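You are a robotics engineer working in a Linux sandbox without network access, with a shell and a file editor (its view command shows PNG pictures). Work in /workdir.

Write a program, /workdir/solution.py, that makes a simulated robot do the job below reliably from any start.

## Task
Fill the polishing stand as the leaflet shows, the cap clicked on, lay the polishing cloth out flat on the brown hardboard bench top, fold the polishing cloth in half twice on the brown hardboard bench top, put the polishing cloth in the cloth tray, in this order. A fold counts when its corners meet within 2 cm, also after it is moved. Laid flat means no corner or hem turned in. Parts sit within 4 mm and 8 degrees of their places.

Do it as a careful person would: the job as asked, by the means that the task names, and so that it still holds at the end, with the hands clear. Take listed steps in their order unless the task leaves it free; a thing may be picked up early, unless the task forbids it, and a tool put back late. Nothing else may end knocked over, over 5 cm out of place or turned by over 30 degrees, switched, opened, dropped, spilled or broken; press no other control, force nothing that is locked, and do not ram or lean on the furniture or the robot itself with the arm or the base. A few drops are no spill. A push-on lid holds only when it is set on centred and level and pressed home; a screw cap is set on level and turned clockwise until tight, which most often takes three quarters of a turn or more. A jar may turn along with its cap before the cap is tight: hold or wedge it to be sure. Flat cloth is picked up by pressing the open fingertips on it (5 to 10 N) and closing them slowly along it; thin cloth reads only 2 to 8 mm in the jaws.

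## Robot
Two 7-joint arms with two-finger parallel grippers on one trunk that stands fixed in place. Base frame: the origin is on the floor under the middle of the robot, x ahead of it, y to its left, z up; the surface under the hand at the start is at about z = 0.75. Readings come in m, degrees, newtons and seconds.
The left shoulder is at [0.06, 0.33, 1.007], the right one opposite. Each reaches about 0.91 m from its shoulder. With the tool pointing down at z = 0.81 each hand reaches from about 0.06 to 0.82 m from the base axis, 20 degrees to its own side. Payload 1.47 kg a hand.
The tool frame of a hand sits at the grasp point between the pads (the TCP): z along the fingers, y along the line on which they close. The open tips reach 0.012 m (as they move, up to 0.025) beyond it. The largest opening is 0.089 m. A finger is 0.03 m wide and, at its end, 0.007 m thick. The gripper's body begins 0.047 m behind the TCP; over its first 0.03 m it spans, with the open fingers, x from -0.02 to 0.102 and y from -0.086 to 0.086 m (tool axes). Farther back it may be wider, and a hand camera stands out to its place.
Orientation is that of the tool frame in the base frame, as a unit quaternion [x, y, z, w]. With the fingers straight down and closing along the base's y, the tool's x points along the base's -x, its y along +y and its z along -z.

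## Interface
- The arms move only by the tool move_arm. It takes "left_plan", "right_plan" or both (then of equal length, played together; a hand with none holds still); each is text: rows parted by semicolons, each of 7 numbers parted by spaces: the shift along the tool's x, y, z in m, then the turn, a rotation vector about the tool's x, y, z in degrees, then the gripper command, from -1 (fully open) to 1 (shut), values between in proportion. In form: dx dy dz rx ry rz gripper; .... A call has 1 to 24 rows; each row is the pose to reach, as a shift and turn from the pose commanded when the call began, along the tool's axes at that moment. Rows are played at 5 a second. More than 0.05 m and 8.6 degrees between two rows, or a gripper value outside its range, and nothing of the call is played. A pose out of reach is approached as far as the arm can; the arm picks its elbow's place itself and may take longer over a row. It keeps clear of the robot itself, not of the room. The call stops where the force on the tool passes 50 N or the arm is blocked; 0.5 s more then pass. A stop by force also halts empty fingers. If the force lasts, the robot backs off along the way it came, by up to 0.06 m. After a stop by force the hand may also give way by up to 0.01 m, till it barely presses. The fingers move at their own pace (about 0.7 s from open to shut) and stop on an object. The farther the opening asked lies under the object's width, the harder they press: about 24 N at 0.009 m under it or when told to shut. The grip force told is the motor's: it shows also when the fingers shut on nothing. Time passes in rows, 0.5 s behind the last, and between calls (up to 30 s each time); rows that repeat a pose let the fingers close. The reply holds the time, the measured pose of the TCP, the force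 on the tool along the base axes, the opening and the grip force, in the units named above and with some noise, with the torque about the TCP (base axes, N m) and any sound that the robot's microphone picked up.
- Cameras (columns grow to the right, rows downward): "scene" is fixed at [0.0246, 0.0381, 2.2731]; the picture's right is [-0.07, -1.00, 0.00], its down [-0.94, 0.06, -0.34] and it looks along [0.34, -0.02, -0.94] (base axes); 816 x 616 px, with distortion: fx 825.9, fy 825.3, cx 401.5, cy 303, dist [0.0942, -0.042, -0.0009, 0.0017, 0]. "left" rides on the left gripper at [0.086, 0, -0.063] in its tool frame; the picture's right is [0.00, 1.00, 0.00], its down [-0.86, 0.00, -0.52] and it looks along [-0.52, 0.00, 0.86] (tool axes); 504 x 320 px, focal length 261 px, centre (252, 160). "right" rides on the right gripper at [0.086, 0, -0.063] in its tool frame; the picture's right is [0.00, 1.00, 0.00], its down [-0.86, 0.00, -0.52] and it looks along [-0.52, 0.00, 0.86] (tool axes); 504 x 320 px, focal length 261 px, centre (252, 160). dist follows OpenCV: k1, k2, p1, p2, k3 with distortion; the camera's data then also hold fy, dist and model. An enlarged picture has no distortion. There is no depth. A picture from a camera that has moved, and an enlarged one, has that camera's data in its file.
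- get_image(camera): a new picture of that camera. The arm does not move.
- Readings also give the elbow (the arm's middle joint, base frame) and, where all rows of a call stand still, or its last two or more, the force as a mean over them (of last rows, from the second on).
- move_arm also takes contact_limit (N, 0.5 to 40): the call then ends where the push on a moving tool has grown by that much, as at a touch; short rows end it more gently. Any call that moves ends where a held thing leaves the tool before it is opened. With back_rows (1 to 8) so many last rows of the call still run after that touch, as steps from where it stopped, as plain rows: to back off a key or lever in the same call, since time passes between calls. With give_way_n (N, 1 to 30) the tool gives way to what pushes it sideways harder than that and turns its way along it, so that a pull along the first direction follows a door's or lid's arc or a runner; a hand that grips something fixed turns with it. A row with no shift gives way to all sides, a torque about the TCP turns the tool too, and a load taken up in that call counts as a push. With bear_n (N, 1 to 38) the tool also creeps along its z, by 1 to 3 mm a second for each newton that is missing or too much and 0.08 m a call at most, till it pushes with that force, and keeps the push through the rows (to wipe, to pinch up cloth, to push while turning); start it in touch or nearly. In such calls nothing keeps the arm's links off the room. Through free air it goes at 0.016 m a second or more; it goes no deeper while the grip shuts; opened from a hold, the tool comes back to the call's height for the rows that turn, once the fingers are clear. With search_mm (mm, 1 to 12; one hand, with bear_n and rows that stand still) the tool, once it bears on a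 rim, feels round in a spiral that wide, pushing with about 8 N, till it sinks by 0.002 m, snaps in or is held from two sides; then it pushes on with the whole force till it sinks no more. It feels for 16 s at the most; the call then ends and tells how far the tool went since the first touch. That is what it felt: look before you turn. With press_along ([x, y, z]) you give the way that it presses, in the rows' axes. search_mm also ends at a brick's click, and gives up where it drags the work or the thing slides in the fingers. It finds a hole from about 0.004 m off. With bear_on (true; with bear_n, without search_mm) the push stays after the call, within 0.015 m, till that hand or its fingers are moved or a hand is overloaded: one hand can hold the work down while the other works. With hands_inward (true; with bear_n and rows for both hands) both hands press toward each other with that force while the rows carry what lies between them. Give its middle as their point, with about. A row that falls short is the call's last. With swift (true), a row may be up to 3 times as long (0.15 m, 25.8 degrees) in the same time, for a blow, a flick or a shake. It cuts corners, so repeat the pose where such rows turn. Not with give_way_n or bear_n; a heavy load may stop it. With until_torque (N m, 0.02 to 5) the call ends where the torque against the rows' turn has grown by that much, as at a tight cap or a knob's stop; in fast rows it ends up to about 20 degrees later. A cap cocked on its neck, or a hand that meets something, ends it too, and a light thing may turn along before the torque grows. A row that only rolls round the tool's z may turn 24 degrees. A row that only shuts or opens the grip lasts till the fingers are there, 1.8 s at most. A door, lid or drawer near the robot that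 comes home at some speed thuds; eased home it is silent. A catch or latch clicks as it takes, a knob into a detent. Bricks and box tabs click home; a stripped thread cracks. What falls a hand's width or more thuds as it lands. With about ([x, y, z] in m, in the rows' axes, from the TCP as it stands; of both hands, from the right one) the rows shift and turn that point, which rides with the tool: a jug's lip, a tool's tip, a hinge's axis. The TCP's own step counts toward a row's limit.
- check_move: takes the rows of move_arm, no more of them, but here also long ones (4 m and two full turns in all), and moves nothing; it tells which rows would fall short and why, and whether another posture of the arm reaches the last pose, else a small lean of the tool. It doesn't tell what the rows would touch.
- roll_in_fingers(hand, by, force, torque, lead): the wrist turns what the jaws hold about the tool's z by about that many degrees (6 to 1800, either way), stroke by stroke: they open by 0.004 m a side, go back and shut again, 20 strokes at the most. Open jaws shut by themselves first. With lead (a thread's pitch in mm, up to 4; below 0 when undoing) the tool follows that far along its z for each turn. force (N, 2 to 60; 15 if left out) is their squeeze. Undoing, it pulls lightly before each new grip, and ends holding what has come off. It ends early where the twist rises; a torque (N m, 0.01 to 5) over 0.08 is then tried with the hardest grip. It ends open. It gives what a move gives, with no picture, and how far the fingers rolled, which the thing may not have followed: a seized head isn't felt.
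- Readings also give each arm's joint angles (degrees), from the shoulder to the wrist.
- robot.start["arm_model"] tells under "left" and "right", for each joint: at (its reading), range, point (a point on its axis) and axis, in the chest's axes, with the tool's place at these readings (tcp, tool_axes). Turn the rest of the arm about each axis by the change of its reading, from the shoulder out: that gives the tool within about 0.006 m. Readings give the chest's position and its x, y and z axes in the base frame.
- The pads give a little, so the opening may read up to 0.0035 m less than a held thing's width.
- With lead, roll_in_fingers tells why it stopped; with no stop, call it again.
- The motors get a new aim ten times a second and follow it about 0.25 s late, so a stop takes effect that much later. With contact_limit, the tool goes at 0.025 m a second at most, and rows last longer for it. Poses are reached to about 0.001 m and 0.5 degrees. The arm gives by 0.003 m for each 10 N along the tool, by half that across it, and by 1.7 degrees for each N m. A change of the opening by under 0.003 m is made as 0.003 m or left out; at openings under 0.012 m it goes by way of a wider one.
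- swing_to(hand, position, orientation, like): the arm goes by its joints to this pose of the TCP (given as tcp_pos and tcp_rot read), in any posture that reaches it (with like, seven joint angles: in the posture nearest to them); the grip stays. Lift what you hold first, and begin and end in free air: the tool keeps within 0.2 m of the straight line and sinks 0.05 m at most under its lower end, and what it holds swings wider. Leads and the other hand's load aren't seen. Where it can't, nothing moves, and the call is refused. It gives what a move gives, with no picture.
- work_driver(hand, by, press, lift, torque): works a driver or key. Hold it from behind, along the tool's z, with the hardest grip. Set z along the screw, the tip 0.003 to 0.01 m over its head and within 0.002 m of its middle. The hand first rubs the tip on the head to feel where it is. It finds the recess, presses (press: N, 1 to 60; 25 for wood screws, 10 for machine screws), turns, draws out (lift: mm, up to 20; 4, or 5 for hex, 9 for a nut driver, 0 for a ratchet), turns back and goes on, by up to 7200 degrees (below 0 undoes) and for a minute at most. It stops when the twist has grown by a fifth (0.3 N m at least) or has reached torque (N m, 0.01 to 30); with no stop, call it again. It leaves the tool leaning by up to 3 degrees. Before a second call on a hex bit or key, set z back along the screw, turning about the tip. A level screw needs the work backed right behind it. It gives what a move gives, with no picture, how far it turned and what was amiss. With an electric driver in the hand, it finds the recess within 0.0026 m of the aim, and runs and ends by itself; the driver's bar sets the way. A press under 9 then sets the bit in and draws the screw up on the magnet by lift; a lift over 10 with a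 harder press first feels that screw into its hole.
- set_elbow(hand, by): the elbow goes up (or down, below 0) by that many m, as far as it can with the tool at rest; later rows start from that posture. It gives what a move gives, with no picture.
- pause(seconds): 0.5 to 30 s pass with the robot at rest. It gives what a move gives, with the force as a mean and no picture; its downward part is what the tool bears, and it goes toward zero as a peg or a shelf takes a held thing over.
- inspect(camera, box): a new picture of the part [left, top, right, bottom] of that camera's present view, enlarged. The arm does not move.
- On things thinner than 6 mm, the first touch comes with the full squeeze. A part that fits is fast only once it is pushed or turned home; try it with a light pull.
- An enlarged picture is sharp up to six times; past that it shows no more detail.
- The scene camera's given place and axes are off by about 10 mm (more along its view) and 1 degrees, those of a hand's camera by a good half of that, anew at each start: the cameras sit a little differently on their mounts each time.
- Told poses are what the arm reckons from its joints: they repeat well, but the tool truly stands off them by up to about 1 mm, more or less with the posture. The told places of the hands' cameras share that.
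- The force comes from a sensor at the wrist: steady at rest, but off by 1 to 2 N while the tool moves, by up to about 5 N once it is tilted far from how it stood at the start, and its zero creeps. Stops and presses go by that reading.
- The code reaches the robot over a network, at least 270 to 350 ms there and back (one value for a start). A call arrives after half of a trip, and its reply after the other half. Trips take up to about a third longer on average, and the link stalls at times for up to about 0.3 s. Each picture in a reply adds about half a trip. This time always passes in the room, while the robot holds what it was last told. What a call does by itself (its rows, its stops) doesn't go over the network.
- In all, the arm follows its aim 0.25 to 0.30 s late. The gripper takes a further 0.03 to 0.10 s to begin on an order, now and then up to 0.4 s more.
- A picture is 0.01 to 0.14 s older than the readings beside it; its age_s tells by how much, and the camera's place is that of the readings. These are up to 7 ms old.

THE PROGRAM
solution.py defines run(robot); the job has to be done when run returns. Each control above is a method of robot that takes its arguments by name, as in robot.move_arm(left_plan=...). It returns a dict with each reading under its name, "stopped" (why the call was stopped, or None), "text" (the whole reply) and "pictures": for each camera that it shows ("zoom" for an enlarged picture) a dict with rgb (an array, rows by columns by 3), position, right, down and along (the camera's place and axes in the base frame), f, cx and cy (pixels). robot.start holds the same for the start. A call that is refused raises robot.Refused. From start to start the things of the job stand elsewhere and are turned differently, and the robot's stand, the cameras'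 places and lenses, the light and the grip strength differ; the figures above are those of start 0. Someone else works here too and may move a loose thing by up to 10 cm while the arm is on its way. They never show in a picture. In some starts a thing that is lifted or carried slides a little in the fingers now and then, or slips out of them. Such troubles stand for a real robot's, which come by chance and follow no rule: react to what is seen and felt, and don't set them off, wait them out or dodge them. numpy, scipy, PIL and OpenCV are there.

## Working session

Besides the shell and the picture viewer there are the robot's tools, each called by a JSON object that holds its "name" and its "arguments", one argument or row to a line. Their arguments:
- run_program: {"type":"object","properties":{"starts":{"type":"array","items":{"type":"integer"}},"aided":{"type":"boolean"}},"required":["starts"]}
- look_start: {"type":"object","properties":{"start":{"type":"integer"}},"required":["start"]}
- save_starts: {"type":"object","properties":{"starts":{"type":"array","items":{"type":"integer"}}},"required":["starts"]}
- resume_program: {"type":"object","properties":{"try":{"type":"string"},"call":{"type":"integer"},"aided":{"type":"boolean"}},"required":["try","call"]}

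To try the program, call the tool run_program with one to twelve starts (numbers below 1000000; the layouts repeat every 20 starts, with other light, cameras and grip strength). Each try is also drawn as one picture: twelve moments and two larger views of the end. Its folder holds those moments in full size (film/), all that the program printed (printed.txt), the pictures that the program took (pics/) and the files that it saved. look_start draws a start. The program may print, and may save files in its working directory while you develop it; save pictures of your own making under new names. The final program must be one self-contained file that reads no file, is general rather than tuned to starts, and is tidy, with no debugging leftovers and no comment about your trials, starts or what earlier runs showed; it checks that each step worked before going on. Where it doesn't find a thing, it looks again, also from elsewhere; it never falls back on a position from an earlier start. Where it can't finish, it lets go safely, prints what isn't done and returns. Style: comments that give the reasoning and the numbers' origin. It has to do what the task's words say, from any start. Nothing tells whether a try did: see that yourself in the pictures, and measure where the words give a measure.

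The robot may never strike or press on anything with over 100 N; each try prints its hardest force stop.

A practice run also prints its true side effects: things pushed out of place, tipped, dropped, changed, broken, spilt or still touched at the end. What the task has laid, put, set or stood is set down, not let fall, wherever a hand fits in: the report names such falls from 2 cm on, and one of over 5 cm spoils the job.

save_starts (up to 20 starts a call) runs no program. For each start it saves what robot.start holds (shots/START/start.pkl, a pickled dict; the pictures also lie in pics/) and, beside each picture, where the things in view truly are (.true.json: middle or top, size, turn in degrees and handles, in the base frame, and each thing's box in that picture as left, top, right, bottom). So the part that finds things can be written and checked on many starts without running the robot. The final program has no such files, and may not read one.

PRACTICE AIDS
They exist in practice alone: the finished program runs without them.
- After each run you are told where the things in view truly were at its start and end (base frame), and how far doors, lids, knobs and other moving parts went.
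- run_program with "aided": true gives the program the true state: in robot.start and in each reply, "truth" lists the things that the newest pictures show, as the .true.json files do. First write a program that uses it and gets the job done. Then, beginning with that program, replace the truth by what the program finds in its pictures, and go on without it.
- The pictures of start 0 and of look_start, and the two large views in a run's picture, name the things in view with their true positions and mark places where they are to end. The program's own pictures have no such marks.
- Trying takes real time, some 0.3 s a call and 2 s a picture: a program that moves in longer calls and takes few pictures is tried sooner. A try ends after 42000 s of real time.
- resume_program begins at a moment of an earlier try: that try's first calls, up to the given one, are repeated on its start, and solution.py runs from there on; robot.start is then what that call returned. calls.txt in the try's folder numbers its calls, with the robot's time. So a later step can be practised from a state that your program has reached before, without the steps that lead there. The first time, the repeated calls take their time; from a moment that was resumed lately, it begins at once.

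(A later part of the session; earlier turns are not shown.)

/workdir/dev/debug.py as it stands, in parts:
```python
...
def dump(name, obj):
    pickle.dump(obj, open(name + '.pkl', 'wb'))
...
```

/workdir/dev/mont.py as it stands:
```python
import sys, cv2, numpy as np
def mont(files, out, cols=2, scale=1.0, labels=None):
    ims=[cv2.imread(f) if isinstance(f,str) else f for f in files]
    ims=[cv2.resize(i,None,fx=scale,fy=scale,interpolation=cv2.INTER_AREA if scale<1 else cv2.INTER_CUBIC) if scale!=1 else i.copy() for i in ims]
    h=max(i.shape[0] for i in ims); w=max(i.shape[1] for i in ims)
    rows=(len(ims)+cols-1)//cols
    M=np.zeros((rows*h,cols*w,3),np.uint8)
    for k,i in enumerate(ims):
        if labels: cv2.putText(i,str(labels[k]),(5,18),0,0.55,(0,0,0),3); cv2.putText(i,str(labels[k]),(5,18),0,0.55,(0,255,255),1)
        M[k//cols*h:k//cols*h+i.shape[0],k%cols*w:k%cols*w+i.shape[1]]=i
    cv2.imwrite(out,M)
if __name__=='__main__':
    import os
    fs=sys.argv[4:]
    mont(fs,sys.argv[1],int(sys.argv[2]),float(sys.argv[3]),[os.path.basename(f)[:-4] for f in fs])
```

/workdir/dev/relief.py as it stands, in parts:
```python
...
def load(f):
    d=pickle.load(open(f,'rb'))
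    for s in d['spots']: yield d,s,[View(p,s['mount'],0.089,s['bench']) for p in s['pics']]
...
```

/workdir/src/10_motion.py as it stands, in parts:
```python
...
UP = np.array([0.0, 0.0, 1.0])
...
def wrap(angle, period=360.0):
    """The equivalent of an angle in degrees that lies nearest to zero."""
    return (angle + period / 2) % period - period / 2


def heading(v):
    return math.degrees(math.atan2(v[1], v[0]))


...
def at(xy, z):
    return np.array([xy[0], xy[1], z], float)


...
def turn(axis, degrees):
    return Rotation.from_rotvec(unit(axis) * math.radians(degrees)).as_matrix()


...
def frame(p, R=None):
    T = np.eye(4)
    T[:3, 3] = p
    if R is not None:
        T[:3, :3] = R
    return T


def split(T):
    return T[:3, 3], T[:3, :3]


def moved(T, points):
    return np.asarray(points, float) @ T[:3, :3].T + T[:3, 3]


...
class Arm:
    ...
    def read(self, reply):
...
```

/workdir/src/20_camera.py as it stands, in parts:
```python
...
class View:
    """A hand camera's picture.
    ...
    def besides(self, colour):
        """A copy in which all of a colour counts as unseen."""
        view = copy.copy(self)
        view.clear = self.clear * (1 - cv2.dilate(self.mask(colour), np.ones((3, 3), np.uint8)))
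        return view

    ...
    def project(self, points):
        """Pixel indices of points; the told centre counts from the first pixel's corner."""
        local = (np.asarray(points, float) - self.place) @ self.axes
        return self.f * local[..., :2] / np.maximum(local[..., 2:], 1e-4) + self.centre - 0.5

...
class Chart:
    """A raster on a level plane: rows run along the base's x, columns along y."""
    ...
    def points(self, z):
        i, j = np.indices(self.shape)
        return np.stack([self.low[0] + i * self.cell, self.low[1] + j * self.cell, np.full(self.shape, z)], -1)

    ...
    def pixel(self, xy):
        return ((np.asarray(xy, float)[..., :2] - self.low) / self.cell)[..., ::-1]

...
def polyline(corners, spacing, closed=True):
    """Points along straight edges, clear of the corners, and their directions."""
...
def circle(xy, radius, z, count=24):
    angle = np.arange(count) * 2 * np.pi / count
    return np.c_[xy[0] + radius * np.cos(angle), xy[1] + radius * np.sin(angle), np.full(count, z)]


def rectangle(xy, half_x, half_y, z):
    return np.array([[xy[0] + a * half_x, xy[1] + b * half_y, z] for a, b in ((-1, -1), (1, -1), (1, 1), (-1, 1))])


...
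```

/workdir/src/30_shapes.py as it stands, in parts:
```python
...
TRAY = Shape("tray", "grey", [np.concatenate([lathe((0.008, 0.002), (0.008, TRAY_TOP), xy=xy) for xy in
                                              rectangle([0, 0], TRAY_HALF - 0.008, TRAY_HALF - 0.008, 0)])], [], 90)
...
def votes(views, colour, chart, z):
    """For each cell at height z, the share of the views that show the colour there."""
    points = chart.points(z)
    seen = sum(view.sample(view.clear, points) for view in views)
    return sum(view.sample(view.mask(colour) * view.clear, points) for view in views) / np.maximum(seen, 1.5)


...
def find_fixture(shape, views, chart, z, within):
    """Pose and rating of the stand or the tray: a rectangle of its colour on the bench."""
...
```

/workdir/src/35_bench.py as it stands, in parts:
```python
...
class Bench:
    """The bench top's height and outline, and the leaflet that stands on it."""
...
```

```bash
cd /workdir; cat src/35_bench.py; cat dev/load.py; sed -n 1,45p dev/fake2.py; grep -n "def besides" -A14 src/20_camera.py; grep -n "class View" -A32 src/20_camera.py; grep -n "def leaning" -A16 src/10_motion.py;  grep -n "class Outline" -A30 src/50_outline.py
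```

```text
# ----------------------------------------------------------------------------
# The bench
# ----------------------------------------------------------------------------

BENCH_HEIGHT = 0.75     # "about", says the description; calibration refines it
LEAFLET_HEIGHT = 0.27


def largest_patch(mask):
    count, labels, stats, _ = cv2.connectedComponentsWithStats(mask)
    return (labels == 1 + stats[1:, cv2.CC_STAT_AREA].argmax()).astype(np.uint8) if count > 1 else mask


def opened(mask, cells):
    return cv2.morphologyEx(mask.astype(np.uint8), cv2.MORPH_OPEN, np.ones((cells, cells), np.uint8))


class Bench:
    """The bench top's height and outline, and the leaflet that stands on it."""

    def __init__(self):
        self.z = BENCH_HEIGHT
        self.chart = Chart([0.12, -0.7], [1.0, 0.95], 0.002)
        self.seen = np.zeros(self.chart.shape, np.uint8)
        self.top, self.inland = self.seen, None
        self.behind = np.zeros_like(self.seen)
        self.leaflet = np.zeros((0, 3))

    def add(self, views):
        """Widen the known top by what these views show of it; the top is convex."""
        self.seen = self.seen | largest_patch(opened(votes(views, "bench", self.chart, self.z) > 0.6, 9))
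        if not self.seen.any():
            raise Trouble("the bench was not found")
        self.top = cv2.fillConvexPoly(np.zeros_like(self.seen), cv2.convexHull(cv2.findNonZero(self.seen)), 1)
        self.inland = cv2.distanceTransform(np.pad(self.top, 1), cv2.DIST_L2, 5)[1:-1, 1:-1] * self.chart.cell

    def margin(self, xy):
        """How far the outermost of these places is from the bench's edge."""
        return self.chart.lookup(self.inland, np.reshape(xy, (-1, 2))).min()

    @property
    def clear(self):
        """The part of the top on which things may lie: all but the leaflet's place."""
        return self.top * (1 - self.behind)

    def find_leaflet(self, views, stand):
        """All views agree on the leaflet's white only along its foot, whence it leans back 1 in 2."""
        beyond = self.chart.points(0)[..., 0] > stand.T[0, 3] + 0.06
        white = largest_patch(opened((votes(views, "white", self.chart, self.z) > 0.6) * self.top * beyond, 5))
        # Failing that, all behind the stand is kept out of.
        foot = stand.T[:2, 3] + np.array([[0.08, -0.3], [0.08, 0.26]])
        if white.any():
            hull = self.chart.place(cv2.approxPolyDP(cv2.convexHull(cv2.findNonZero(white)), 3, True)[:, 0])
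            edges = [np.array(sorted(edge, key=lambda xy: xy[1])) for edge in zip(hull, np.roll(hull, 1, axis=0))]
            edges = [edge for edge in edges if 0.35 < edge[1, 1] - edge[0, 1] < 0.46]
            foot = min(edges, key=lambda edge: edge[:, 0].sum(), default=foot)
        along = unit(foot[1] - foot[0])
        ends, back = foot + np.outer([-0.015, 0.015], along), -left_of(along)
        log("leaflet", foot.ravel())  #D
        self.leaflet = np.array([at(xy + back * height / 2, self.z + height) for xy in np.linspace(*ends, 45)
                                 for height in np.arange(0, LEAFLET_HEIGHT, 0.01)])
        area = self.chart.pixel(np.r_[ends - 0.004 * back, ends[::-1] + back]).round().astype(np.int32)
        self.behind = cv2.fillConvexPoly(np.zeros_like(self.seen), area, 1)
import glob,pickle,time,sys,os
sys.path.insert(0,'/workdir/dev')
from mont import mont
for f in sorted(glob.glob('/workdir/src/*.py')): exec(compile(open(f).read(),f,'exec'))
np.set_printoptions(precision=4,suppress=True,linewidth=200)
def things(rec):
    T={}
    for q in rec:
        for t in q['truth']: T[(t['name'],tuple(t.get('centre',t.get('top'))))]=t
    return list(T.values())
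"""kinematic dry run with a synthetic cloth outline: checks planning for every layout"""
import sys,os,pickle,time
exec(open('/workdir/dev/load.py').read())
log=print
from scipy.spatial.transform import Rotation as Ro
class Fake:
    class Refused(Exception): pass
    def __init__(s,n):
        s.start=pickle.load(open('/workdir/shots/%d/start.pkl'%n,'rb')); s.s=dict(s.start); s.s.update(stopped=None,text=''); s.rows=0
    def move_arm(s,**k):
        for a in('left','right'):
            if a+'_plan' in k:
                rows=np.array([[float(x) for x in r.split()] for r in k[a+'_plan'].split(';')]); prev=np.zeros(7)
                for r in rows:
                    assert np.linalg.norm(r[:3]-prev[:3])<=0.05 and np.degrees((Ro.from_rotvec(np.radians(r[3:6]))*Ro.from_rotvec(np.radians(prev[3:6])).inv()).magnitude())<=8.6 and abs(r[6])<=1,(r,prev); prev=r
                R=Ro.from_quat(s.s[a+'_tcp_rot']); s.s[a+'_tcp_pos']=s.s[a+'_tcp_pos']+R.apply(r[:3]); s.s[a+'_tcp_rot']=(R*Ro.from_rotvec(np.radians(r[3:6]))).as_quat()
                s.s[a+'_width']=max(0.0065,(1-r[6])/2*0.089)
        s.rows+=len(rows)+4
        return dict(s.s)
class Syn(Outline):
    def __init__(o,c,hx,hy,yaw):
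        ch=Chart(c-0.4,c+0.4,0.001); P=c+rectangle([0,0],hx,hy,0)[:,:2]@turn(UP,yaw)[:2,:2].T
        class V:
            clear=1.0
            def mask(v,k): return 0.0
            def sample(v,im,pts):
                m=cv2.fillConvexPoly(np.zeros(ch.shape,np.float32),(ch.pixel(P)*16).round().astype(np.int32),1,shift=4)
                v.k=getattr(v,'k',0)+1
                return np.ones(ch.shape,np.float32) if v.k==1 else 1-m
        Outline.__init__(o,[V()],ch,0.75)
def setup(n):
    b,t,_=pickle.load(open('/workdir/dev/layouts.pkl','rb'))[n]; b=np.array(b[:2])
    rig=Rig(Fake(n)); bench=Bench(); P=bench.chart.points(0)
    bench.top=((np.abs(P[...,0]-b[0])<0.37)&(np.abs(P[...,1]-b[1])<0.64)).astype(np.uint8); bench.inland=cv2.distanceTransform(np.pad(bench.top,1),cv2.DIST_L2,5)[1:-1,1:-1]*0.002
    stand=Thing(STAND,frame(at(b+[-0.065,0.335],0.75)))
    leaf=np.array([at(b+[0.06+h/2,y],0.75+h) for y in np.linspace(0.07,0.52,45) for h in np.arange(0,0.27,0.01)])
    bench.leaflet=leaf; c=Workplace(rig,bench,stand,np.concatenate([stand.cloud,moved(stand.T@frame(at(RING,0.02)),BOTTLE.cloud),leaf]))
    global find_fixture
    find_fixture=lambda *a:(frame(at(t['centre'],0.75),turn(UP,t['yaw'])),1.0)
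    c.find_tray([]); c.choose_site(); c.in_place=lambda *a:True
    return c
def home(c):
    c.rig.travel({a:(*camera_pose(at(c.site+s*0.14*Y,1.2),0,24),OPEN) for a,s in((c.left,1),(c.right,-1))},0.9,ROW_STEP)
if __name__=='__main__':
  for n in map(int,sys.argv[1:]):
86:    def besides(self, colour):
87-        """A copy in which all of a colour counts as unseen."""
88-        view = copy.copy(self)
89-        view.clear = self.clear * (1 - cv2.dilate(self.mask(colour), np.ones((3, 3), np.uint8)))
90-        return view
91-
92-    def fill(self, image, points, value):
93-        """Paint the convex outline of points in space."""
94-        pixels = np.clip(self.project(points), -5000, 5000)
95-        cv2.fillConvexPoly(image, cv2.convexHull(np.round(pixels * 8).astype(np.int32)), value, shift=3)
96-        return image
97-
98-    def correct(self, mount):
99-        self.place = self.told_place + self.told_axes @ mount[:3]
100-        self.axes = self.told_axes @ Rotation.from_rotvec(mount[3:6]).as_matrix()
13:class View:
14-    """A hand camera's picture.
15-
16-    `mount` corrects the camera's told pose: a shift in m and a rotation
17-    vector in radians, both along the camera's own axes. `bench` is the
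18-    bench's colour as this camera showed it before, if known.
19-    """
20-
21-    def __init__(self, picture, mount=np.zeros(6), opening=OPEN, bench=None):
22-        self.rgb = np.ascontiguousarray(picture["rgb"], np.uint8)
23-        self.f, self.centre = float(picture["f"]), np.array([picture["cx"], picture["cy"]], float)
24-        self.told_place = np.array(picture["position"], float)
25-        axes = np.array([picture["right"], picture["down"], picture["along"]], float).T
26-        self.told_axes = Rotation.from_matrix(axes).as_matrix()
27-        R = Rotation.from_matrix(self.told_axes @ CAMERA_AXES.T).as_matrix()
28-        self.tool = frame(self.told_place - R @ CAMERA_PLACE, R)
29-        self.opening, self.masks = opening, {}
30-        self.bench = bench_colour(self.rgb, bench)
31-        self.correct(mount)
32-
33-    @cached_property
34-    def tone(self):
35-        """Log ratios of red and of blue to green, and log green, each less the bench's.
36-
37-        Measured against the bench they hardly change with exposure or colour cast.
38-        """
39-        rgb = cv2.GaussianBlur(self.rgb.astype(np.float32), (0, 0), 0.7)
40-        r, g, b = cv2.split(np.log((rgb + 6) / (self.bench + 6)))
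41-        return np.dstack([r - g, b - g, g])
42-
43-    def mask(self, colour):
44-        if colour not in self.masks:
45-            self.masks[colour] = self.classify(colour)
204:    def leaning(self, tip, R, opening=0.0, most=60):
205-        """The pose that brings the fingertips to `tip`, leaning from R no more than reach calls for."""
206-        axis = at(direction(self.azimuth(tip) - 90), 0)
207-        sense = 1 if np.linalg.norm(tip[:2] - self.shoulder) > 0.4 else -1
208-        for lean in range(0, most + 1, 3):
209-            axes = turn(axis, sense * lean) @ R
210-            p = tip - tip_reach(opening) * axes[:, 2]
211-            if self.bends(p, axes):
212-                break
213-        return p, axes
214-
215-    def spheres(self, p, R, opening):
216-        """Middles and radii of spheres that cover the arm and hand at a pose; None if it is out of reach."""
217-        q = self.posture(p, R)
218-        if q is None:
219-            return None
220-        _, _, points, axes = self.forward(q)
22:class Outline:
23-    """The cloth's footprint: what all views agree to be yellow at the bench's level."""
24-
25-    def __init__(self, views, chart, z):
26-        self.chart, self.views = chart, views
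27-        points = chart.points(z + THICKNESS)
28-        seen = sum(view.sample(view.clear, points) for view in views)
29-        other = sum(view.sample((1 - view.mask("yellow")) * view.clear, points) for view in views)
30-        yellow = ((seen > 0.9) & (other < 0.5 * np.maximum(1, seen - 1))).astype(np.uint8)
31-        yellow = cv2.morphologyEx(yellow, cv2.MORPH_CLOSE, np.ones((3, 3), np.uint8))
32-        contours, _ = cv2.findContours(yellow, cv2.RETR_EXTERNAL, cv2.CHAIN_APPROX_NONE)
33-        contour = max(contours, key=cv2.contourArea, default=np.zeros((1, 1, 2), np.int32))
34-        self.area = cv2.contourArea(contour) * chart.cell ** 2
35-        self.share = self.area / SIDE ** 2
36-        self.mask = cv2.drawContours(np.zeros_like(yellow), [contour], -1, 1, -1)
37-        self.points = chart.place(contour[:, 0])
38-        if cv2.contourArea(self.points.astype(np.float32), True) < 0:
39-            self.points = self.points[::-1]
40-        self.length = cv2.arcLength(contour, True) * chart.cell
41-        self.middle = chart.low + np.array(ndimage.center_of_mass(self.mask)) * chart.cell
42-        self.whole = bool(np.all(seen[cv2.dilate(self.mask, np.ones((5, 5), np.uint8)) > 0] > 0.9))
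43-
44-    @cached_property
45-    def corners(self):
46-        """The places where two straight edges meet at about a right angle, anticlockwise."""
47-        way = np.r_[0, np.cumsum(np.linalg.norm(np.diff(self.points, axis=0), axis=1))]
48-        points = np.array([np.interp(np.arange(0, way[-1], 0.002), way, axis) for axis in self.points.T]).T
49-        found = []
50-        for k in range(len(points)):
51-            sides = [points[(k + sense * np.arange(3, 19)) % len(points)] for sense in (-1, 1)]
52-            lines = [np.linalg.svd(side - side.mean(axis=0))[2][0] for side in sides]
```

```bash
cd /workdir; cat > dev/tray1.py <<'E'
exec(open('/workdir/dev/load.py').read())
log=lambda *a:None
out=[]
for d in sorted(glob.glob('/workdir/runs/10[345]_*'))[int(sys.argv[1])::2]:
    R=pickle.load(open(d+'/rec.pkl','rb')); n=int(d.split('start')[1])
    tt=[t for q in R for t in q['truth'] if t['name']=='cloth tray']
    bt=[t for q in R for t in q['truth'] if 'bench top' in t['name']][0]; b=np.array(bt.get('centre',bt.get('top'))[:2])
    st=[t for q in R for t in q['truth'] if t['name']=='polishing stand'][-1]
    ch=Bench().chart; P=ch.points(0); within=((np.abs(P[...,0]-b[0])<0.38)&(np.abs(P[...,1]-b[1])<0.64)&(P[...,1]<st['centre'][1]-0.3)).astype(np.uint8)
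    idx=[i for i,q in enumerate(R) if 'tag' in q and R[i-1]['arm']=='left' and q['arm']=='right']
    rows=[]
    for i in idx[::4]:
        V=[View(q['pic'],q['mount'],q['w'],q['bench']) for q in R[i-1:i+1]]
        t=[t for q in R[:i+1] for t in q['truth'] if t['name']=='cloth tray'][-1]
        t0=time.process_time()
        T,r=find_fixture(TRAY,[v.besides('yellow') for v in V],ch,R[i]['z'],within)
        rows.append((r,1000*np.linalg.norm(T[:2,3]-t['centre'][:2]),abs(wrap(heading(T[:,0])-t['yaw'],90)),time.process_time()-t0))
    A=np.array(rows); out+=rows
    print(os.path.basename(d),'L%d'%(n%20),len(A),'rating %.2f %.2f %.2f'%tuple(np.percentile(A[:,0],[0,50,100])),'err %.1f %.1f %.1f'%tuple(np.percentile(A[:,1],[0,50,100])),'yaw %.1f'%A[:,2].max(),'t %.2f'%A[:,3].mean(),[tuple(np.round(x[:2],2).tolist()) for x in A if x[1]>6][:4],flush=True)
E
(python3 dev/tray1.py 0 > /tmp/t0.txt 2>&1 & python3 dev/tray1.py 1 > /tmp/t1.txt 2>&1; wait); cat /tmp/t0.txt /tmp/t1.txt | sort -k2V
```

```text
103_start140 L0 14 rating 0.73 0.74 0.77 err 0.4 5.8 6.0 yaw 0.1 t 0.40 [(0.76, 6.04)]
105_start180 L0 15 rating 0.70 0.71 0.74 err 1.2 6.2 6.4 yaw 0.2 t 0.39 [(0.71, 6.02), (0.72, 6.27), (0.7, 6.26), (0.71, 6.1)]
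104_start161 L1 14 rating 0.63 0.70 0.78 err 3.9 4.1 4.5 yaw 0.3 t 0.40 []
105_start181 L1 14 rating 0.75 0.78 0.80 err 3.7 6.6 6.9 yaw 0.3 t 0.39 [(0.76, 6.72), (0.76, 6.68), (0.75, 6.36), (0.78, 6.68)]
103_start141 L1 17 rating 0.71 0.72 0.73 err 4.0 4.9 5.2 yaw 0.3 t 0.40 []
103_start142 L2 14 rating 0.63 0.68 0.74 err 3.7 4.3 6.0 yaw 2.1 t 0.39 []
103_start143 L3 15 rating 0.73 0.77 0.78 err 4.1 8.2 12.7 yaw 0.5 t 0.40 [(0.73, 12.68), (0.73, 12.61), (0.76, 8.44), (0.76, 8.46)]
104_start164 L4 12 rating 0.79 0.84 0.86 err 3.1 3.3 6.6 yaw 0.5 t 0.41 [(0.85, 6.64), (0.84, 6.24)]
103_start144 L4 13 rating 0.66 0.67 0.82 err 7.8 8.0 9.0 yaw 0.3 t 0.39 [(0.66, 8.1), (0.67, 8.14), (0.67, 7.85), (0.67, 8.0)]
103_start145 L5 15 rating 0.59 0.67 0.69 err 2.9 3.4 6.5 yaw 0.9 t 0.41 [(0.68, 6.39), (0.6, 6.1), (0.67, 6.47)]
103_start146 L6 13 rating 0.39 0.72 0.79 err 2.5 8.3 16.4 yaw 1.6 t 0.42 [(0.73, 8.79), (0.79, 8.79), (0.7, 8.2), (0.63, 8.17)]
105_start186 L6 15 rating 0.59 0.65 0.74 err 7.8 8.0 8.8 yaw 0.3 t 0.39 [(0.62, 7.92), (0.6, 8.05), (0.63, 8.14), (0.65, 8.1)]
104_start166 L6 15 rating 0.70 0.74 0.84 err 10.1 10.7 11.0 yaw 0.4 t 0.40 [(0.74, 10.66), (0.74, 10.9), (0.73, 10.69), (0.74, 10.75)]
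103_start147 L7 11 rating 0.66 0.68 0.68 err 6.7 6.8 7.1 yaw 0.1 t 0.42 [(0.68, 6.73), (0.68, 6.79), (0.68, 6.75), (0.68, 7.06)]
105_start167 L7 16 rating 0.67 0.69 0.71 err 7.2 7.4 7.7 yaw 0.1 t 0.38 [(0.69, 7.24), (0.69, 7.2), (0.68, 7.28), (0.69, 7.55)]
103_start148 L8 10 rating 0.65 0.70 0.76 err 1.6 1.8 4.4 yaw 0.7 t 0.42 []
104_start168 L8 11 rating 0.54 0.67 0.71 err 3.3 4.0 4.3 yaw 0.5 t 0.40 []
105_start188 L8 16 rating 0.62 0.73 0.85 err 0.8 1.2 11.5 yaw 0.2 t 0.42 [(0.82, 11.51)]
104_start169 L9 9 rating 0.65 0.70 0.85 err 2.4 2.5 4.5 yaw 0.4 t 0.37 []
105_start189 L9 14 rating 0.64 0.68 0.84 err 3.0 3.2 5.0 yaw 0.5 t 0.40 []
103_start150 L10 13 rating 0.67 0.73 0.74 err 9.0 9.5 9.8 yaw 0.1 t 0.38 [(0.74, 9.49), (0.73, 9.37), (0.74, 9.54), (0.73, 9.81)]
103_start151 L11 13 rating 0.67 0.80 0.85 err 0.7 7.6 8.0 yaw 2.1 t 0.38 [(0.8, 7.59), (0.8, 8.01), (0.8, 7.58), (0.8, 7.38)]
103_start152 L12 1 rating 0.75 0.75 0.75 err 4.5 4.5 4.5 yaw 0.5 t 0.40 []
104_start153 L13 11 rating 0.66 0.69 0.69 err 0.9 5.5 5.6 yaw 0.6 t 0.41 []
105_start174 L14 15 rating 0.68 0.74 0.74 err 2.8 10.1 10.3 yaw 0.5 t 0.39 [(0.74, 9.92), (0.73, 10.25), (0.74, 10.25), (0.73, 10.27)]
104_start154 L14 16 rating 0.65 0.80 0.81 err 5.7 9.8 10.1 yaw 3.2 t 0.40 [(0.8, 9.38), (0.8, 10.15), (0.8, 9.83), (0.8, 9.8)]
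105_start175 L15 13 rating 0.63 0.72 0.73 err 6.4 7.7 7.9 yaw 1.7 t 0.39 [(0.72, 7.58), (0.72, 7.79), (0.63, 7.83), (0.72, 7.73)]
104_start155 L15 14 rating 0.60 0.71 0.72 err 3.7 6.4 6.6 yaw 0.8 t 0.40 [(0.71, 6.38), (0.72, 6.39), (0.7, 6.41), (0.71, 6.37)]
105_start176 L16 12 rating 0.57 0.60 0.77 err 1.2 2.9 3.9 yaw 1.7 t 0.40 []
104_start156 L16 15 rating 0.62 0.68 0.70 err 1.8 2.0 4.7 yaw 0.5 t 0.40 []
105_start177 L17 15 rating 0.35 0.42 0.73 err 13.3 36.1 40.5 yaw 3.3 t 0.39 [(0.43, 32.65), (0.35, 36.1), (0.41, 38.44), (0.41, 40.44)]
104_start157 L17 15 rating 0.39 0.41 0.69 err 2.7 40.3 53.2 yaw 0.1 t 0.42 [(0.39, 53.19), (0.41, 41.49), (0.41, 40.52), (0.41, 41.5)]
105_start178 L18 13 rating 0.67 0.67 0.78 err 6.0 6.3 7.1 yaw 0.5 t 0.39 [(0.78, 7.07), (0.67, 6.27), (0.67, 6.22), (0.67, 6.27)]
104_start158 L18 18 rating 0.67 0.68 0.69 err 6.9 7.1 7.3 yaw 0.6 t 0.39 [(0.67, 7.09), (0.68, 7.06), (0.68, 6.91), (0.68, 7.07)]
104_start159 L19 11 rating 0.63 0.68 0.69 err 7.7 8.0 8.1 yaw 0.3 t 0.41 [(0.68, 7.84), (0.68, 7.93), (0.69, 8.0), (0.69, 7.83)]
105_start179 L19 17 rating 0.68 0.69 0.69 err 8.9 9.1 9.3 yaw 0.3 t 0.38 [(0.69, 9.19), (0.69, 8.87), (0.69, 9.15), (0.69, 9.07)]
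```

```bash
cd /workdir; cat > /tmp/d.py <<'E'
exec(open('/workdir/dev/load.py').read())
import re
log=lambda *a:None
for d in sorted(glob.glob('/workdir/runs/10[345]_*'),key=lambda d:int(d.split('start')[1])%20):
    R=pickle.load(open(d+'/rec.pkl','rb')); n=int(d.split('start')[1])
    i=next(i for i,q in enumerate(R) if 'tag' in q)
    t=[t for q in R[:i+1] for t in q['truth'] if t['name']=='cloth tray'][-1]
    m=re.search(r'^tray \[\s*(\S+)\s+(\S+?)\s*\] (\S+) (\S+)',open(d+'/log.txt').read(),re.M)
    e=np.array([float(m[1]),float(m[2])])-t['centre'][:2]
    print('L%d'%(n%20),t['size'],(1000*e).round(1),'%.1f r %.2f'%(wrap(float(m[3])-t['yaw'],90),float(m[4])),end=' | ')
print(t,[x for q in R for x in q['truth'] if x['name']=='polish tray'][-1])
R=pickle.load(open('/workdir/runs/105_start189/rec.pkl','rb')); i=next(i for i,q in enumerate(R) if 'tag' in q)
t=[t for q in R[:i+1] for t in q['truth'] if t['name']=='cloth tray'][-1]
T=frame(at(t['centre'][:2],0.75),turn(UP,t['yaw'])); ims=[]
for q in [R[i],R[i-4],R[i-5],R[i-7]]:
    v=View(q['pic'],R[i]['mount'],q['w'],q['bench']); im=cv2.resize(v.rgb[...,::-1],None,fx=3,fy=3,interpolation=cv2.INTER_CUBIC)
    for z,c in((0,(0,0,255)),(0.03,(0,255,0))):
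        for p in v.project(moved(T,polyline(rectangle([0,0],0.115,0.115,z),0.02)[0])): cv2.circle(im,tuple(((p+0.5)*3-0.5).round().astype(int).tolist()),1,c,-1)
    c=np.clip((v.project(T[:3,3][None])[0]*3).astype(int),[350,300],[1512-350,960-300]); ims.append(im[c[1]-300:c[1]+300,c[0]-350:c[0]+350])
cv2.imwrite('/workdir/v/traym.png',np.vstack([np.hstack(ims[:2]),np.hstack(ims[2:])]))
E
python3 /tmp/d.py; sed -n 20,75p src/30_shapes.py
```

```text
L0 [0.23, 0.23, 0.03] [ 2.5 -3.5] -0.1 r 0.76 | L0 [0.23, 0.23, 0.03] [ 4.7 -1.3] -0.1 r 0.69 | L1 [0.23, 0.23, 0.03] [-0.6  4. ] 0.2 r 0.75 | L1 [0.23, 0.23, 0.03] [-2.7  2.6] 0.2 r 0.72 | L1 [0.23, 0.23, 0.03] [-1.2  3.8] 0.3 r 0.70 | L2 [0.23, 0.23, 0.03] [-1.8  4.3] 0.4 r 0.76 | L3 [0.23, 0.23, 0.03] [4.3 3. ] 0.5 r 0.73 | L4 [0.23, 0.23, 0.03] [ 4.4 -5.5] 0.3 r 0.63 | L4 [0.23, 0.23, 0.03] [ 3.5 -3.8] 0.7 r 0.63 | L5 [0.23, 0.23, 0.03] [-4.   1.4] 0.0 r 0.76 | L6 [0.23, 0.23, 0.03] [ 1.7 -1.5] 0.4 r 0.69 | L6 [0.23, 0.23, 0.03] [5.  0.9] -1.4 r 0.60 | L6 [0.23, 0.23, 0.03] [ 3.7 -1.4] 0.2 r 0.69 | L7 [0.23, 0.23, 0.03] [-1.6 -3.7] -0.2 r 0.71 | L7 [0.23, 0.23, 0.03] [-4.6  2. ] -0.1 r 0.68 | L8 [0.23, 0.23, 0.03] [-3.5 -0.8] -0.1 r 0.72 | L8 [0.23, 0.23, 0.03] [-1.6 -1.7] -0.2 r 0.68 | L8 [0.23, 0.23, 0.03] [-1.6 -0.7] -0.3 r 0.76 | L9 [0.23, 0.23, 0.03] [-3.   1.5] -0.4 r 0.74 | L9 [0.23, 0.23, 0.03] [-2.2  2.2] 0.2 r 0.77 | L10 [0.23, 0.23, 0.03] [ 5.6 -4.8] -0.1 r 0.73 | L11 [0.23, 0.23, 0.03] [ 3.2 -2.7] 0.0 r 0.73 | L12 [0.23, 0.23, 0.03] [-0.2  1.4] -0.7 r 0.63 | L13 [0.23, 0.23, 0.03] [-1.5  3.4] 0.3 r 0.61 | L14 [0.23, 0.23, 0.03] [ 5.6 -1.2] 0.3 r 0.66 | L14 [0.23, 0.23, 0.03] [ 4.3 -1.3] 0.4 r 0.66 | L15 [0.23, 0.23, 0.03] [-4.2  1.1] -0.1 r 0.77 | L15 [0.23, 0.23, 0.03] [-4.8  0.1] -0.2 r 0.76 | L16 [0.23, 0.23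, 0.03] [-2.5  1.5] 0.4 r 0.74 | L16 [0.23, 0.23, 0.03] [-2.7  4.7] -0.0 r 0.72 | L17 [0.23, 0.23, 0.03] [ 1.6 -3. ] -0.7 r 0.64 | L17 [0.23, 0.23, 0.03] [3.  0.8] -0.2 r 0.65 | L18 [0.23, 0.23, 0.03] [ 3.6 -3.2] 0.3 r 0.60 | L18 [0.23, 0.23, 0.03] [ 2.8 -2.4] -0.5 r 0.60 | L19 [0.23, 0.23, 0.03] [-0.8 -3.6] 0.2 r 0.68 | L19 [0.23, 0.23, 0.03] [-2.  -4.6] 0.1 r 0.68 | {'name': 'cloth tray', 'centre': [0.471, -0.352, 0.765], 'size': [0.23, 0.23, 0.03], 'yaw': -75.0, 'tilt': 0, 'foot_top_z': [0.75, 0.78]} {'name': 'polish tray', 'top': [0.471, -0.352, 0.754], 'size': [0.224, 0.224], 'yaw': -75.0}
        self.shades = [colour, "shaded white"] if colour == "white" else [colour]

    @cached_property
    def cloud(self):
        """Points about 4 mm apart on the thing's surface, to keep the hand clear of."""
        clouds = [self.points] + [mark - [0, 0, drop] for mark in self.marks
                                  for drop in np.arange(0, mark[0, 2], 0.008)]
        for solid in self.solids:
            steps = [np.linspace(low, high, math.ceil((high - low) / 0.004) + 1)
                     for low, high in zip(solid.min(axis=0), solid.max(axis=0))]
            grid = np.stack(np.meshgrid(*steps), -1).reshape(-1, 3)
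            faces = spatial.ConvexHull(solid).equations
            depth = -(grid @ faces[:, :3].T + faces[:, 3]).max(axis=1)
            clouds.append(grid[(depth > -0.001) & (depth < 0.002)])
        return np.concatenate(clouds)

    def edges(self, view, T):
        """Points and directions, in the thing's own frame, of the edges that the view shows."""
        spacing = max(0.003, self.width / 40)
        hulls = [cv2.convexHull(view.project(moved(T, s)).astype(np.float32), returnPoints=False)[:, 0]
                 for s in self.solids]
        outlines = [view.project(moved(T, s[hull])).astype(np.float32) for s, hull in zip(self.solids, hulls)]
        edges = []
        for k, (solid, hull) in enumerate(zip(self.solids, hulls)):
            points, tangents = polyline(solid[hull], spacing)
            keep = [all(cv2.pointPolygonTest(other, (float(u), float(v)), True) < -1
                        for j, other in enumerate(outlines) if j != k)
                    for u, v in view.project(moved(T, points))]
            edges.append((points[keep], tangents[keep]))
        eye = moved(np.linalg.inv(T), view.place)
        edges += [polyline(mark, spacing) for mark in self.marks if eye[2] > mark[0, 2] + 0.01]
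        points, tangents = join(edges)
        seen = view.sees(moved(T, points))
        return points[seen], tangents[seen]

    def silhouette(self, view, T):
        image = np.zeros(view.rgb.shape[:2], np.float32)
        for solid in self.solids:
            view.fill(image, moved(T, solid), 1.0)
        return image


class Thing:
    """A shape, where it was last seen, and how sure that find was."""

    def __init__(self, shape, T, rating=1.0):
        self.shape, self.T, self.rating = shape, T, rating

    @property
    def middle(self):
        return moved(self.T, self.shape.waist)

    @property
    def cloud(self):
        return moved(self.T, self.shape.cloud)
```

View /workdir/v/traym.png

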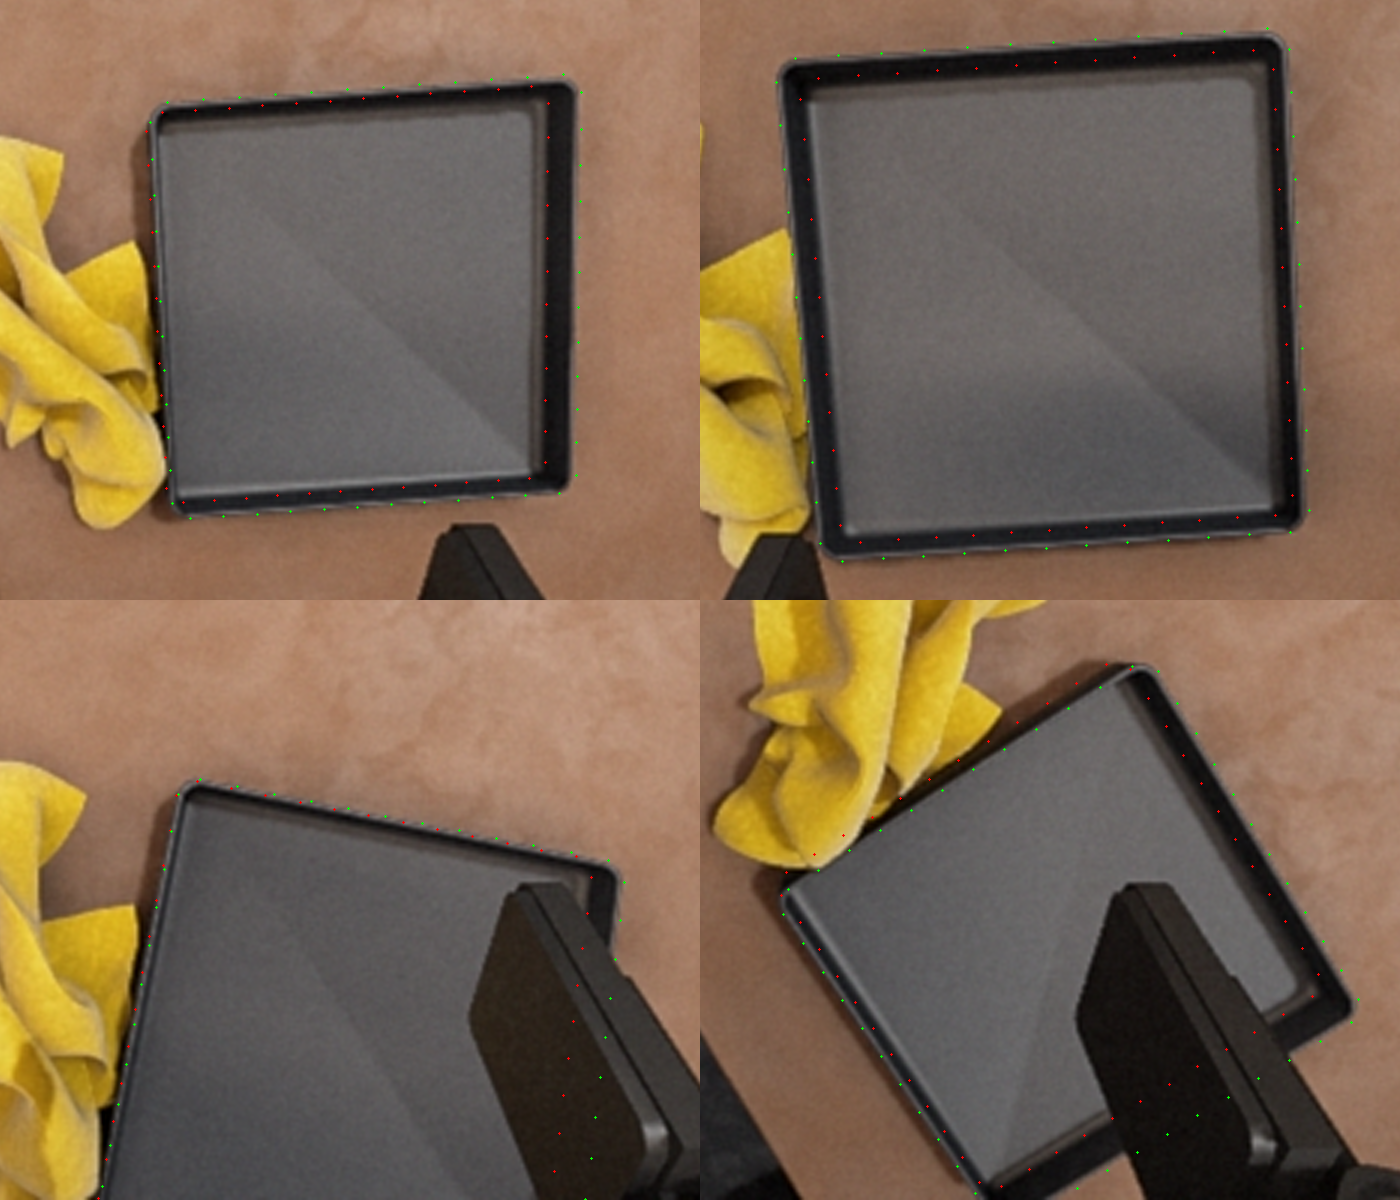

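```bash
cd /workdir; sed -n 43,85p src/20_camera.py; grep -n "def find_edges" -A32 src/20_camera.py; sed -n 1,19p src/30_shapes.py; grep -n "^def lathe" -A8 src/30_shapes.py;  grep -n "^def rectangle" -A5 src/*.py
```

```text
    def mask(self, colour):
        if colour not in self.masks:
            self.masks[colour] = self.classify(colour)
        return self.masks[colour]

    def classify(self, colour):
        """1.0 where the picture has this colour; the bounds lie between the things' measured tones."""
        r, b, g = cv2.split(self.tone)
        yellowness = -(r + b)
        # In full sun red and green clip, and yellow shows only as a lack of blue.
        lit = self.rgb[..., :2].min(axis=2).astype(np.float32)
        pale = (lit > 240) * np.clip((lit - self.rgb[..., 2] - 12) / 30, 0, 1)
        rules = {
            "bench": lambda: (np.hypot(r - 0.03, b + 0.02) < 0.14) & (yellowness < 0.1) & (g > -0.9) & (g < 0.3),
            "brown": lambda: (r > 0.11 - 0.1 * np.minimum(g, 0)) & (b > -0.11 - 0.85 * r),
            "white": lambda: (r < -0.12) & (b > 0.02) & (b < 0.36) & (yellowness < 0.2) & (g > -0.3),
            "shaded white": lambda: (r < -0.1) & (b > -0.1) & (b < 0.36) & (yellowness < 0.25) & (g > -0.6),
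            "green": lambda: (r < -0.52) & (b < 0.08),
            "blue": lambda: (r < -0.5) & (b > 0.22) & (yellowness > 0.03),
            "navy": lambda: (b > 0.33) & (yellowness < 0.03),
            "yellow": lambda: np.maximum((yellowness > 0.33) & (r > np.interp(g, [-0.3, 0], [-0.3, -0.42])), pale),
            "wood": lambda: (yellowness > 0.1) & (yellowness < 0.36) & (b < 0.07),
            "grey": lambda: (r < -0.15) & (b > 0.12) & (np.abs(yellowness) < 0.15) & (g < 0.25),
        }
        return rules[colour]().astype(np.float32)

    @cached_property
    def clear(self):
        """1.0 where the hand's own fingers do not hide the scene."""
        clear = np.ones(self.rgb.shape[:2], np.float32)
        for low, high in finger_boxes(self.opening):
            self.fill(clear, moved(self.tool, box_corners(low, high)), 0.0)
        return cv2.erode(clear, np.ones((5, 5), np.uint8))

    def without(self, things):
        """A copy in which all that these things cover counts as unseen."""
        view = copy.copy(self)
        view.clear = self.clear.copy()
        for thing in things:
            if np.all((moved(thing.T, thing.shape.points) - self.place) @ self.axes[:, 2] > 0.01):
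                view.clear *= 1 - cv2.dilate(thing.shape.silhouette(self, thing.T), np.ones((3, 3), np.uint8))
        return view

283:def find_edges(view, points, tangents, reach):
284-    """The strongest step of colour within `reach` m across each point of a model's edge.
285-
286-    Returns where it lies, the direction across it, and its strength.
287-    """
288-    pixels = view.project(points)
289-    along = view.project(points + 1e-4 * tangents) - pixels
290-    across = along[:, ::-1] * [1, -1] / np.maximum(np.linalg.norm(along, axis=1, keepdims=True), 1e-9)
291-    span = max(2.0, reach * view.f / np.median((points - view.place) @ view.axes[:, 2]))
292-    steps = np.arange(-math.ceil(2 * span) - 3, math.ceil(2 * span) + 4) / 2
293-    uv = (pixels[:, None] + steps[None, :, None] * across[:, None]).astype(np.float32)
294-    image = cv2.GaussianBlur(view.rgb.astype(np.float32), (0, 0), 0.7)
295-    profile = cv2.remap(image, uv[..., 0], uv[..., 1], cv2.INTER_LINEAR, borderMode=cv2.BORDER_REPLICATE)
296-    slope, steps = np.linalg.norm(profile[:, 4:] - profile[:, :-4], axis=2), steps[2:-2]
297-    peak = (slope[:, 1:-1] >= slope[:, :-2]) & (slope[:, 1:-1] > slope[:, 2:])
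298-    merit = peak * np.sqrt(slope[:, 1:-1]) * np.exp(-0.5 * (steps[1:-1] / span) ** 2)
299-    row, k = np.arange(len(points)), merit.argmax(axis=1) + 1
300-    before, best, after = slope[row, k - 1], slope[row, k], slope[row, k + 1]
301-    offset = steps[k] + 0.25 * (before - after) / np.minimum(before - 2 * best + after, -1e-6)
302-    strength = np.where(peak[row, k - 1], best, 0.0)
303-    return pixels + np.where(strength > 0, offset, 0.0)[:, None] * across, across, strength
# ----------------------------------------------------------------------------
# The rigid things, and how they are found
# ----------------------------------------------------------------------------


class Shape:
    """A thing's model about the middle of its foot.

    solids: convex point clouds whose outlines are looked for. marks: level
    outlines on top of it. symmetry: the turn in degrees that changes nothing.
    """

    def __init__(self, name, colour, solids, marks, symmetry):
        self.name, self.colour, self.solids, self.marks, self.symmetry = name, colour, solids, marks, symmetry
        self.points = np.concatenate(solids)
        self.height = self.points[:, 2].max()
        self.width = 2 * self.points[:, 1].max()
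        self.waist = UP * solids[0][:, 2].max() / 2        # the middle of its body
        # In the shade white takes on the tint of the bench or the cloth beside it.
86:def lathe(*profile, xy=(0.0, 0.0)):
87-    """A round solid from pairs of radius and height."""
88-    return np.concatenate([circle(xy, radius, z) for radius, z in profile])
89-
90-
91-def bar(colour):
92-    return Shape(colour + " bar", colour, [box_corners([-0.0123, -0.0123, 0.0], [0.0123, 0.0123, 0.06])],
93-                 [rectangle([0, 0], 0.0121, 0.0121, 0.06)], 90)
94-
src/20_camera.py:275:def rectangle(xy, half_x, half_y, z):
src/20_camera.py-276-    return np.array([[xy[0] + a * half_x, xy[1] + b * half_y, z] for a, b in ((-1, -1), (1, -1), (1, 1), (-1, 1))])
src/20_camera.py-277-
src/20_camera.py-278-
src/20_camera.py-279-def join(edges):
src/20_camera.py-280-    return tuple(np.concatenate(column) for column in zip(*edges))
```

```bash
cd /workdir; cat > dev/tray0.py <<'E'
exec(open('/workdir/dev/load.py').read())
data=[]
for d in sorted(glob.glob('/workdir/runs/10[345]_*'),key=lambda d:int(d.split('start')[1])%20):
    R=pickle.load(open(d+'/rec.pkl','rb')); n=int(d.split('start')[1])
    bt=[t for q in R for t in q['truth'] if 'bench top' in t['name']][0]; b=np.array(bt.get('centre',bt.get('top'))[:2])
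    st=[t for q in R for t in q['truth'] if t['name']=='polishing stand'][-1]
    idx=[i for i,q in enumerate(R) if 'tag' in q and R[i-1]['arm']=='left' and q['arm']=='right']
    i0=idx[0]; rs=[i for i in range(i0-1) if R[i]['arm']=='right'][-6:]
    tr=lambda i:[t for q in R[:i+1] for t in q['truth'] if t['name']=='cloth tray'][-1]
    slim=lambda q,m:(q['pic'],m,q['w'],q['bench'])
    sets=[('survey',[slim(R[i],R[i0]['mount']) for i in rs],tr(rs[-1]))]
    for i in idx[1::max(1,len(idx)//3)][:3]: sets.append(('look',[slim(q,q['mount']) for q in R[i-1:i+1]],tr(i)))
    data.append(dict(n=n,b=b,stand=st['centre'],z=R[i0]['z'],sets=sets))
pickle.dump(data,open('/workdir/dev/trays.pkl','wb'))
ims=[]
for D in data[::4]:
    for kind,vs,t in D['sets'][:2]:
        V=[View(*a).besides('yellow') for a in vs]; ch=Chart(np.array(t['centre'][:2])-0.15,np.array(t['centre'][:2])+0.15,0.001)
        im=cv2.cvtColor((255*votes(V,'grey',ch,D['z']+0.029)).clip(0,255).astype(np.uint8),cv2.COLOR_GRAY2BGR)
        cv2.polylines(im,[ch.pixel(moved(frame(at(t['centre'][:2],0),turn(UP,t['yaw'])),rectangle([0,0],.115,.115,0))[:,:2]).round().astype(np.int32)],True,(0,0,255),1); ims.append(im[:300,:300])
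cv2.imwrite('/workdir/v/traym.png',np.vstack([np.hstack(ims[i:i+6]) for i in (0,6,12)]))
E
python3 dev/tray0.py
```

```text
(no output)
```

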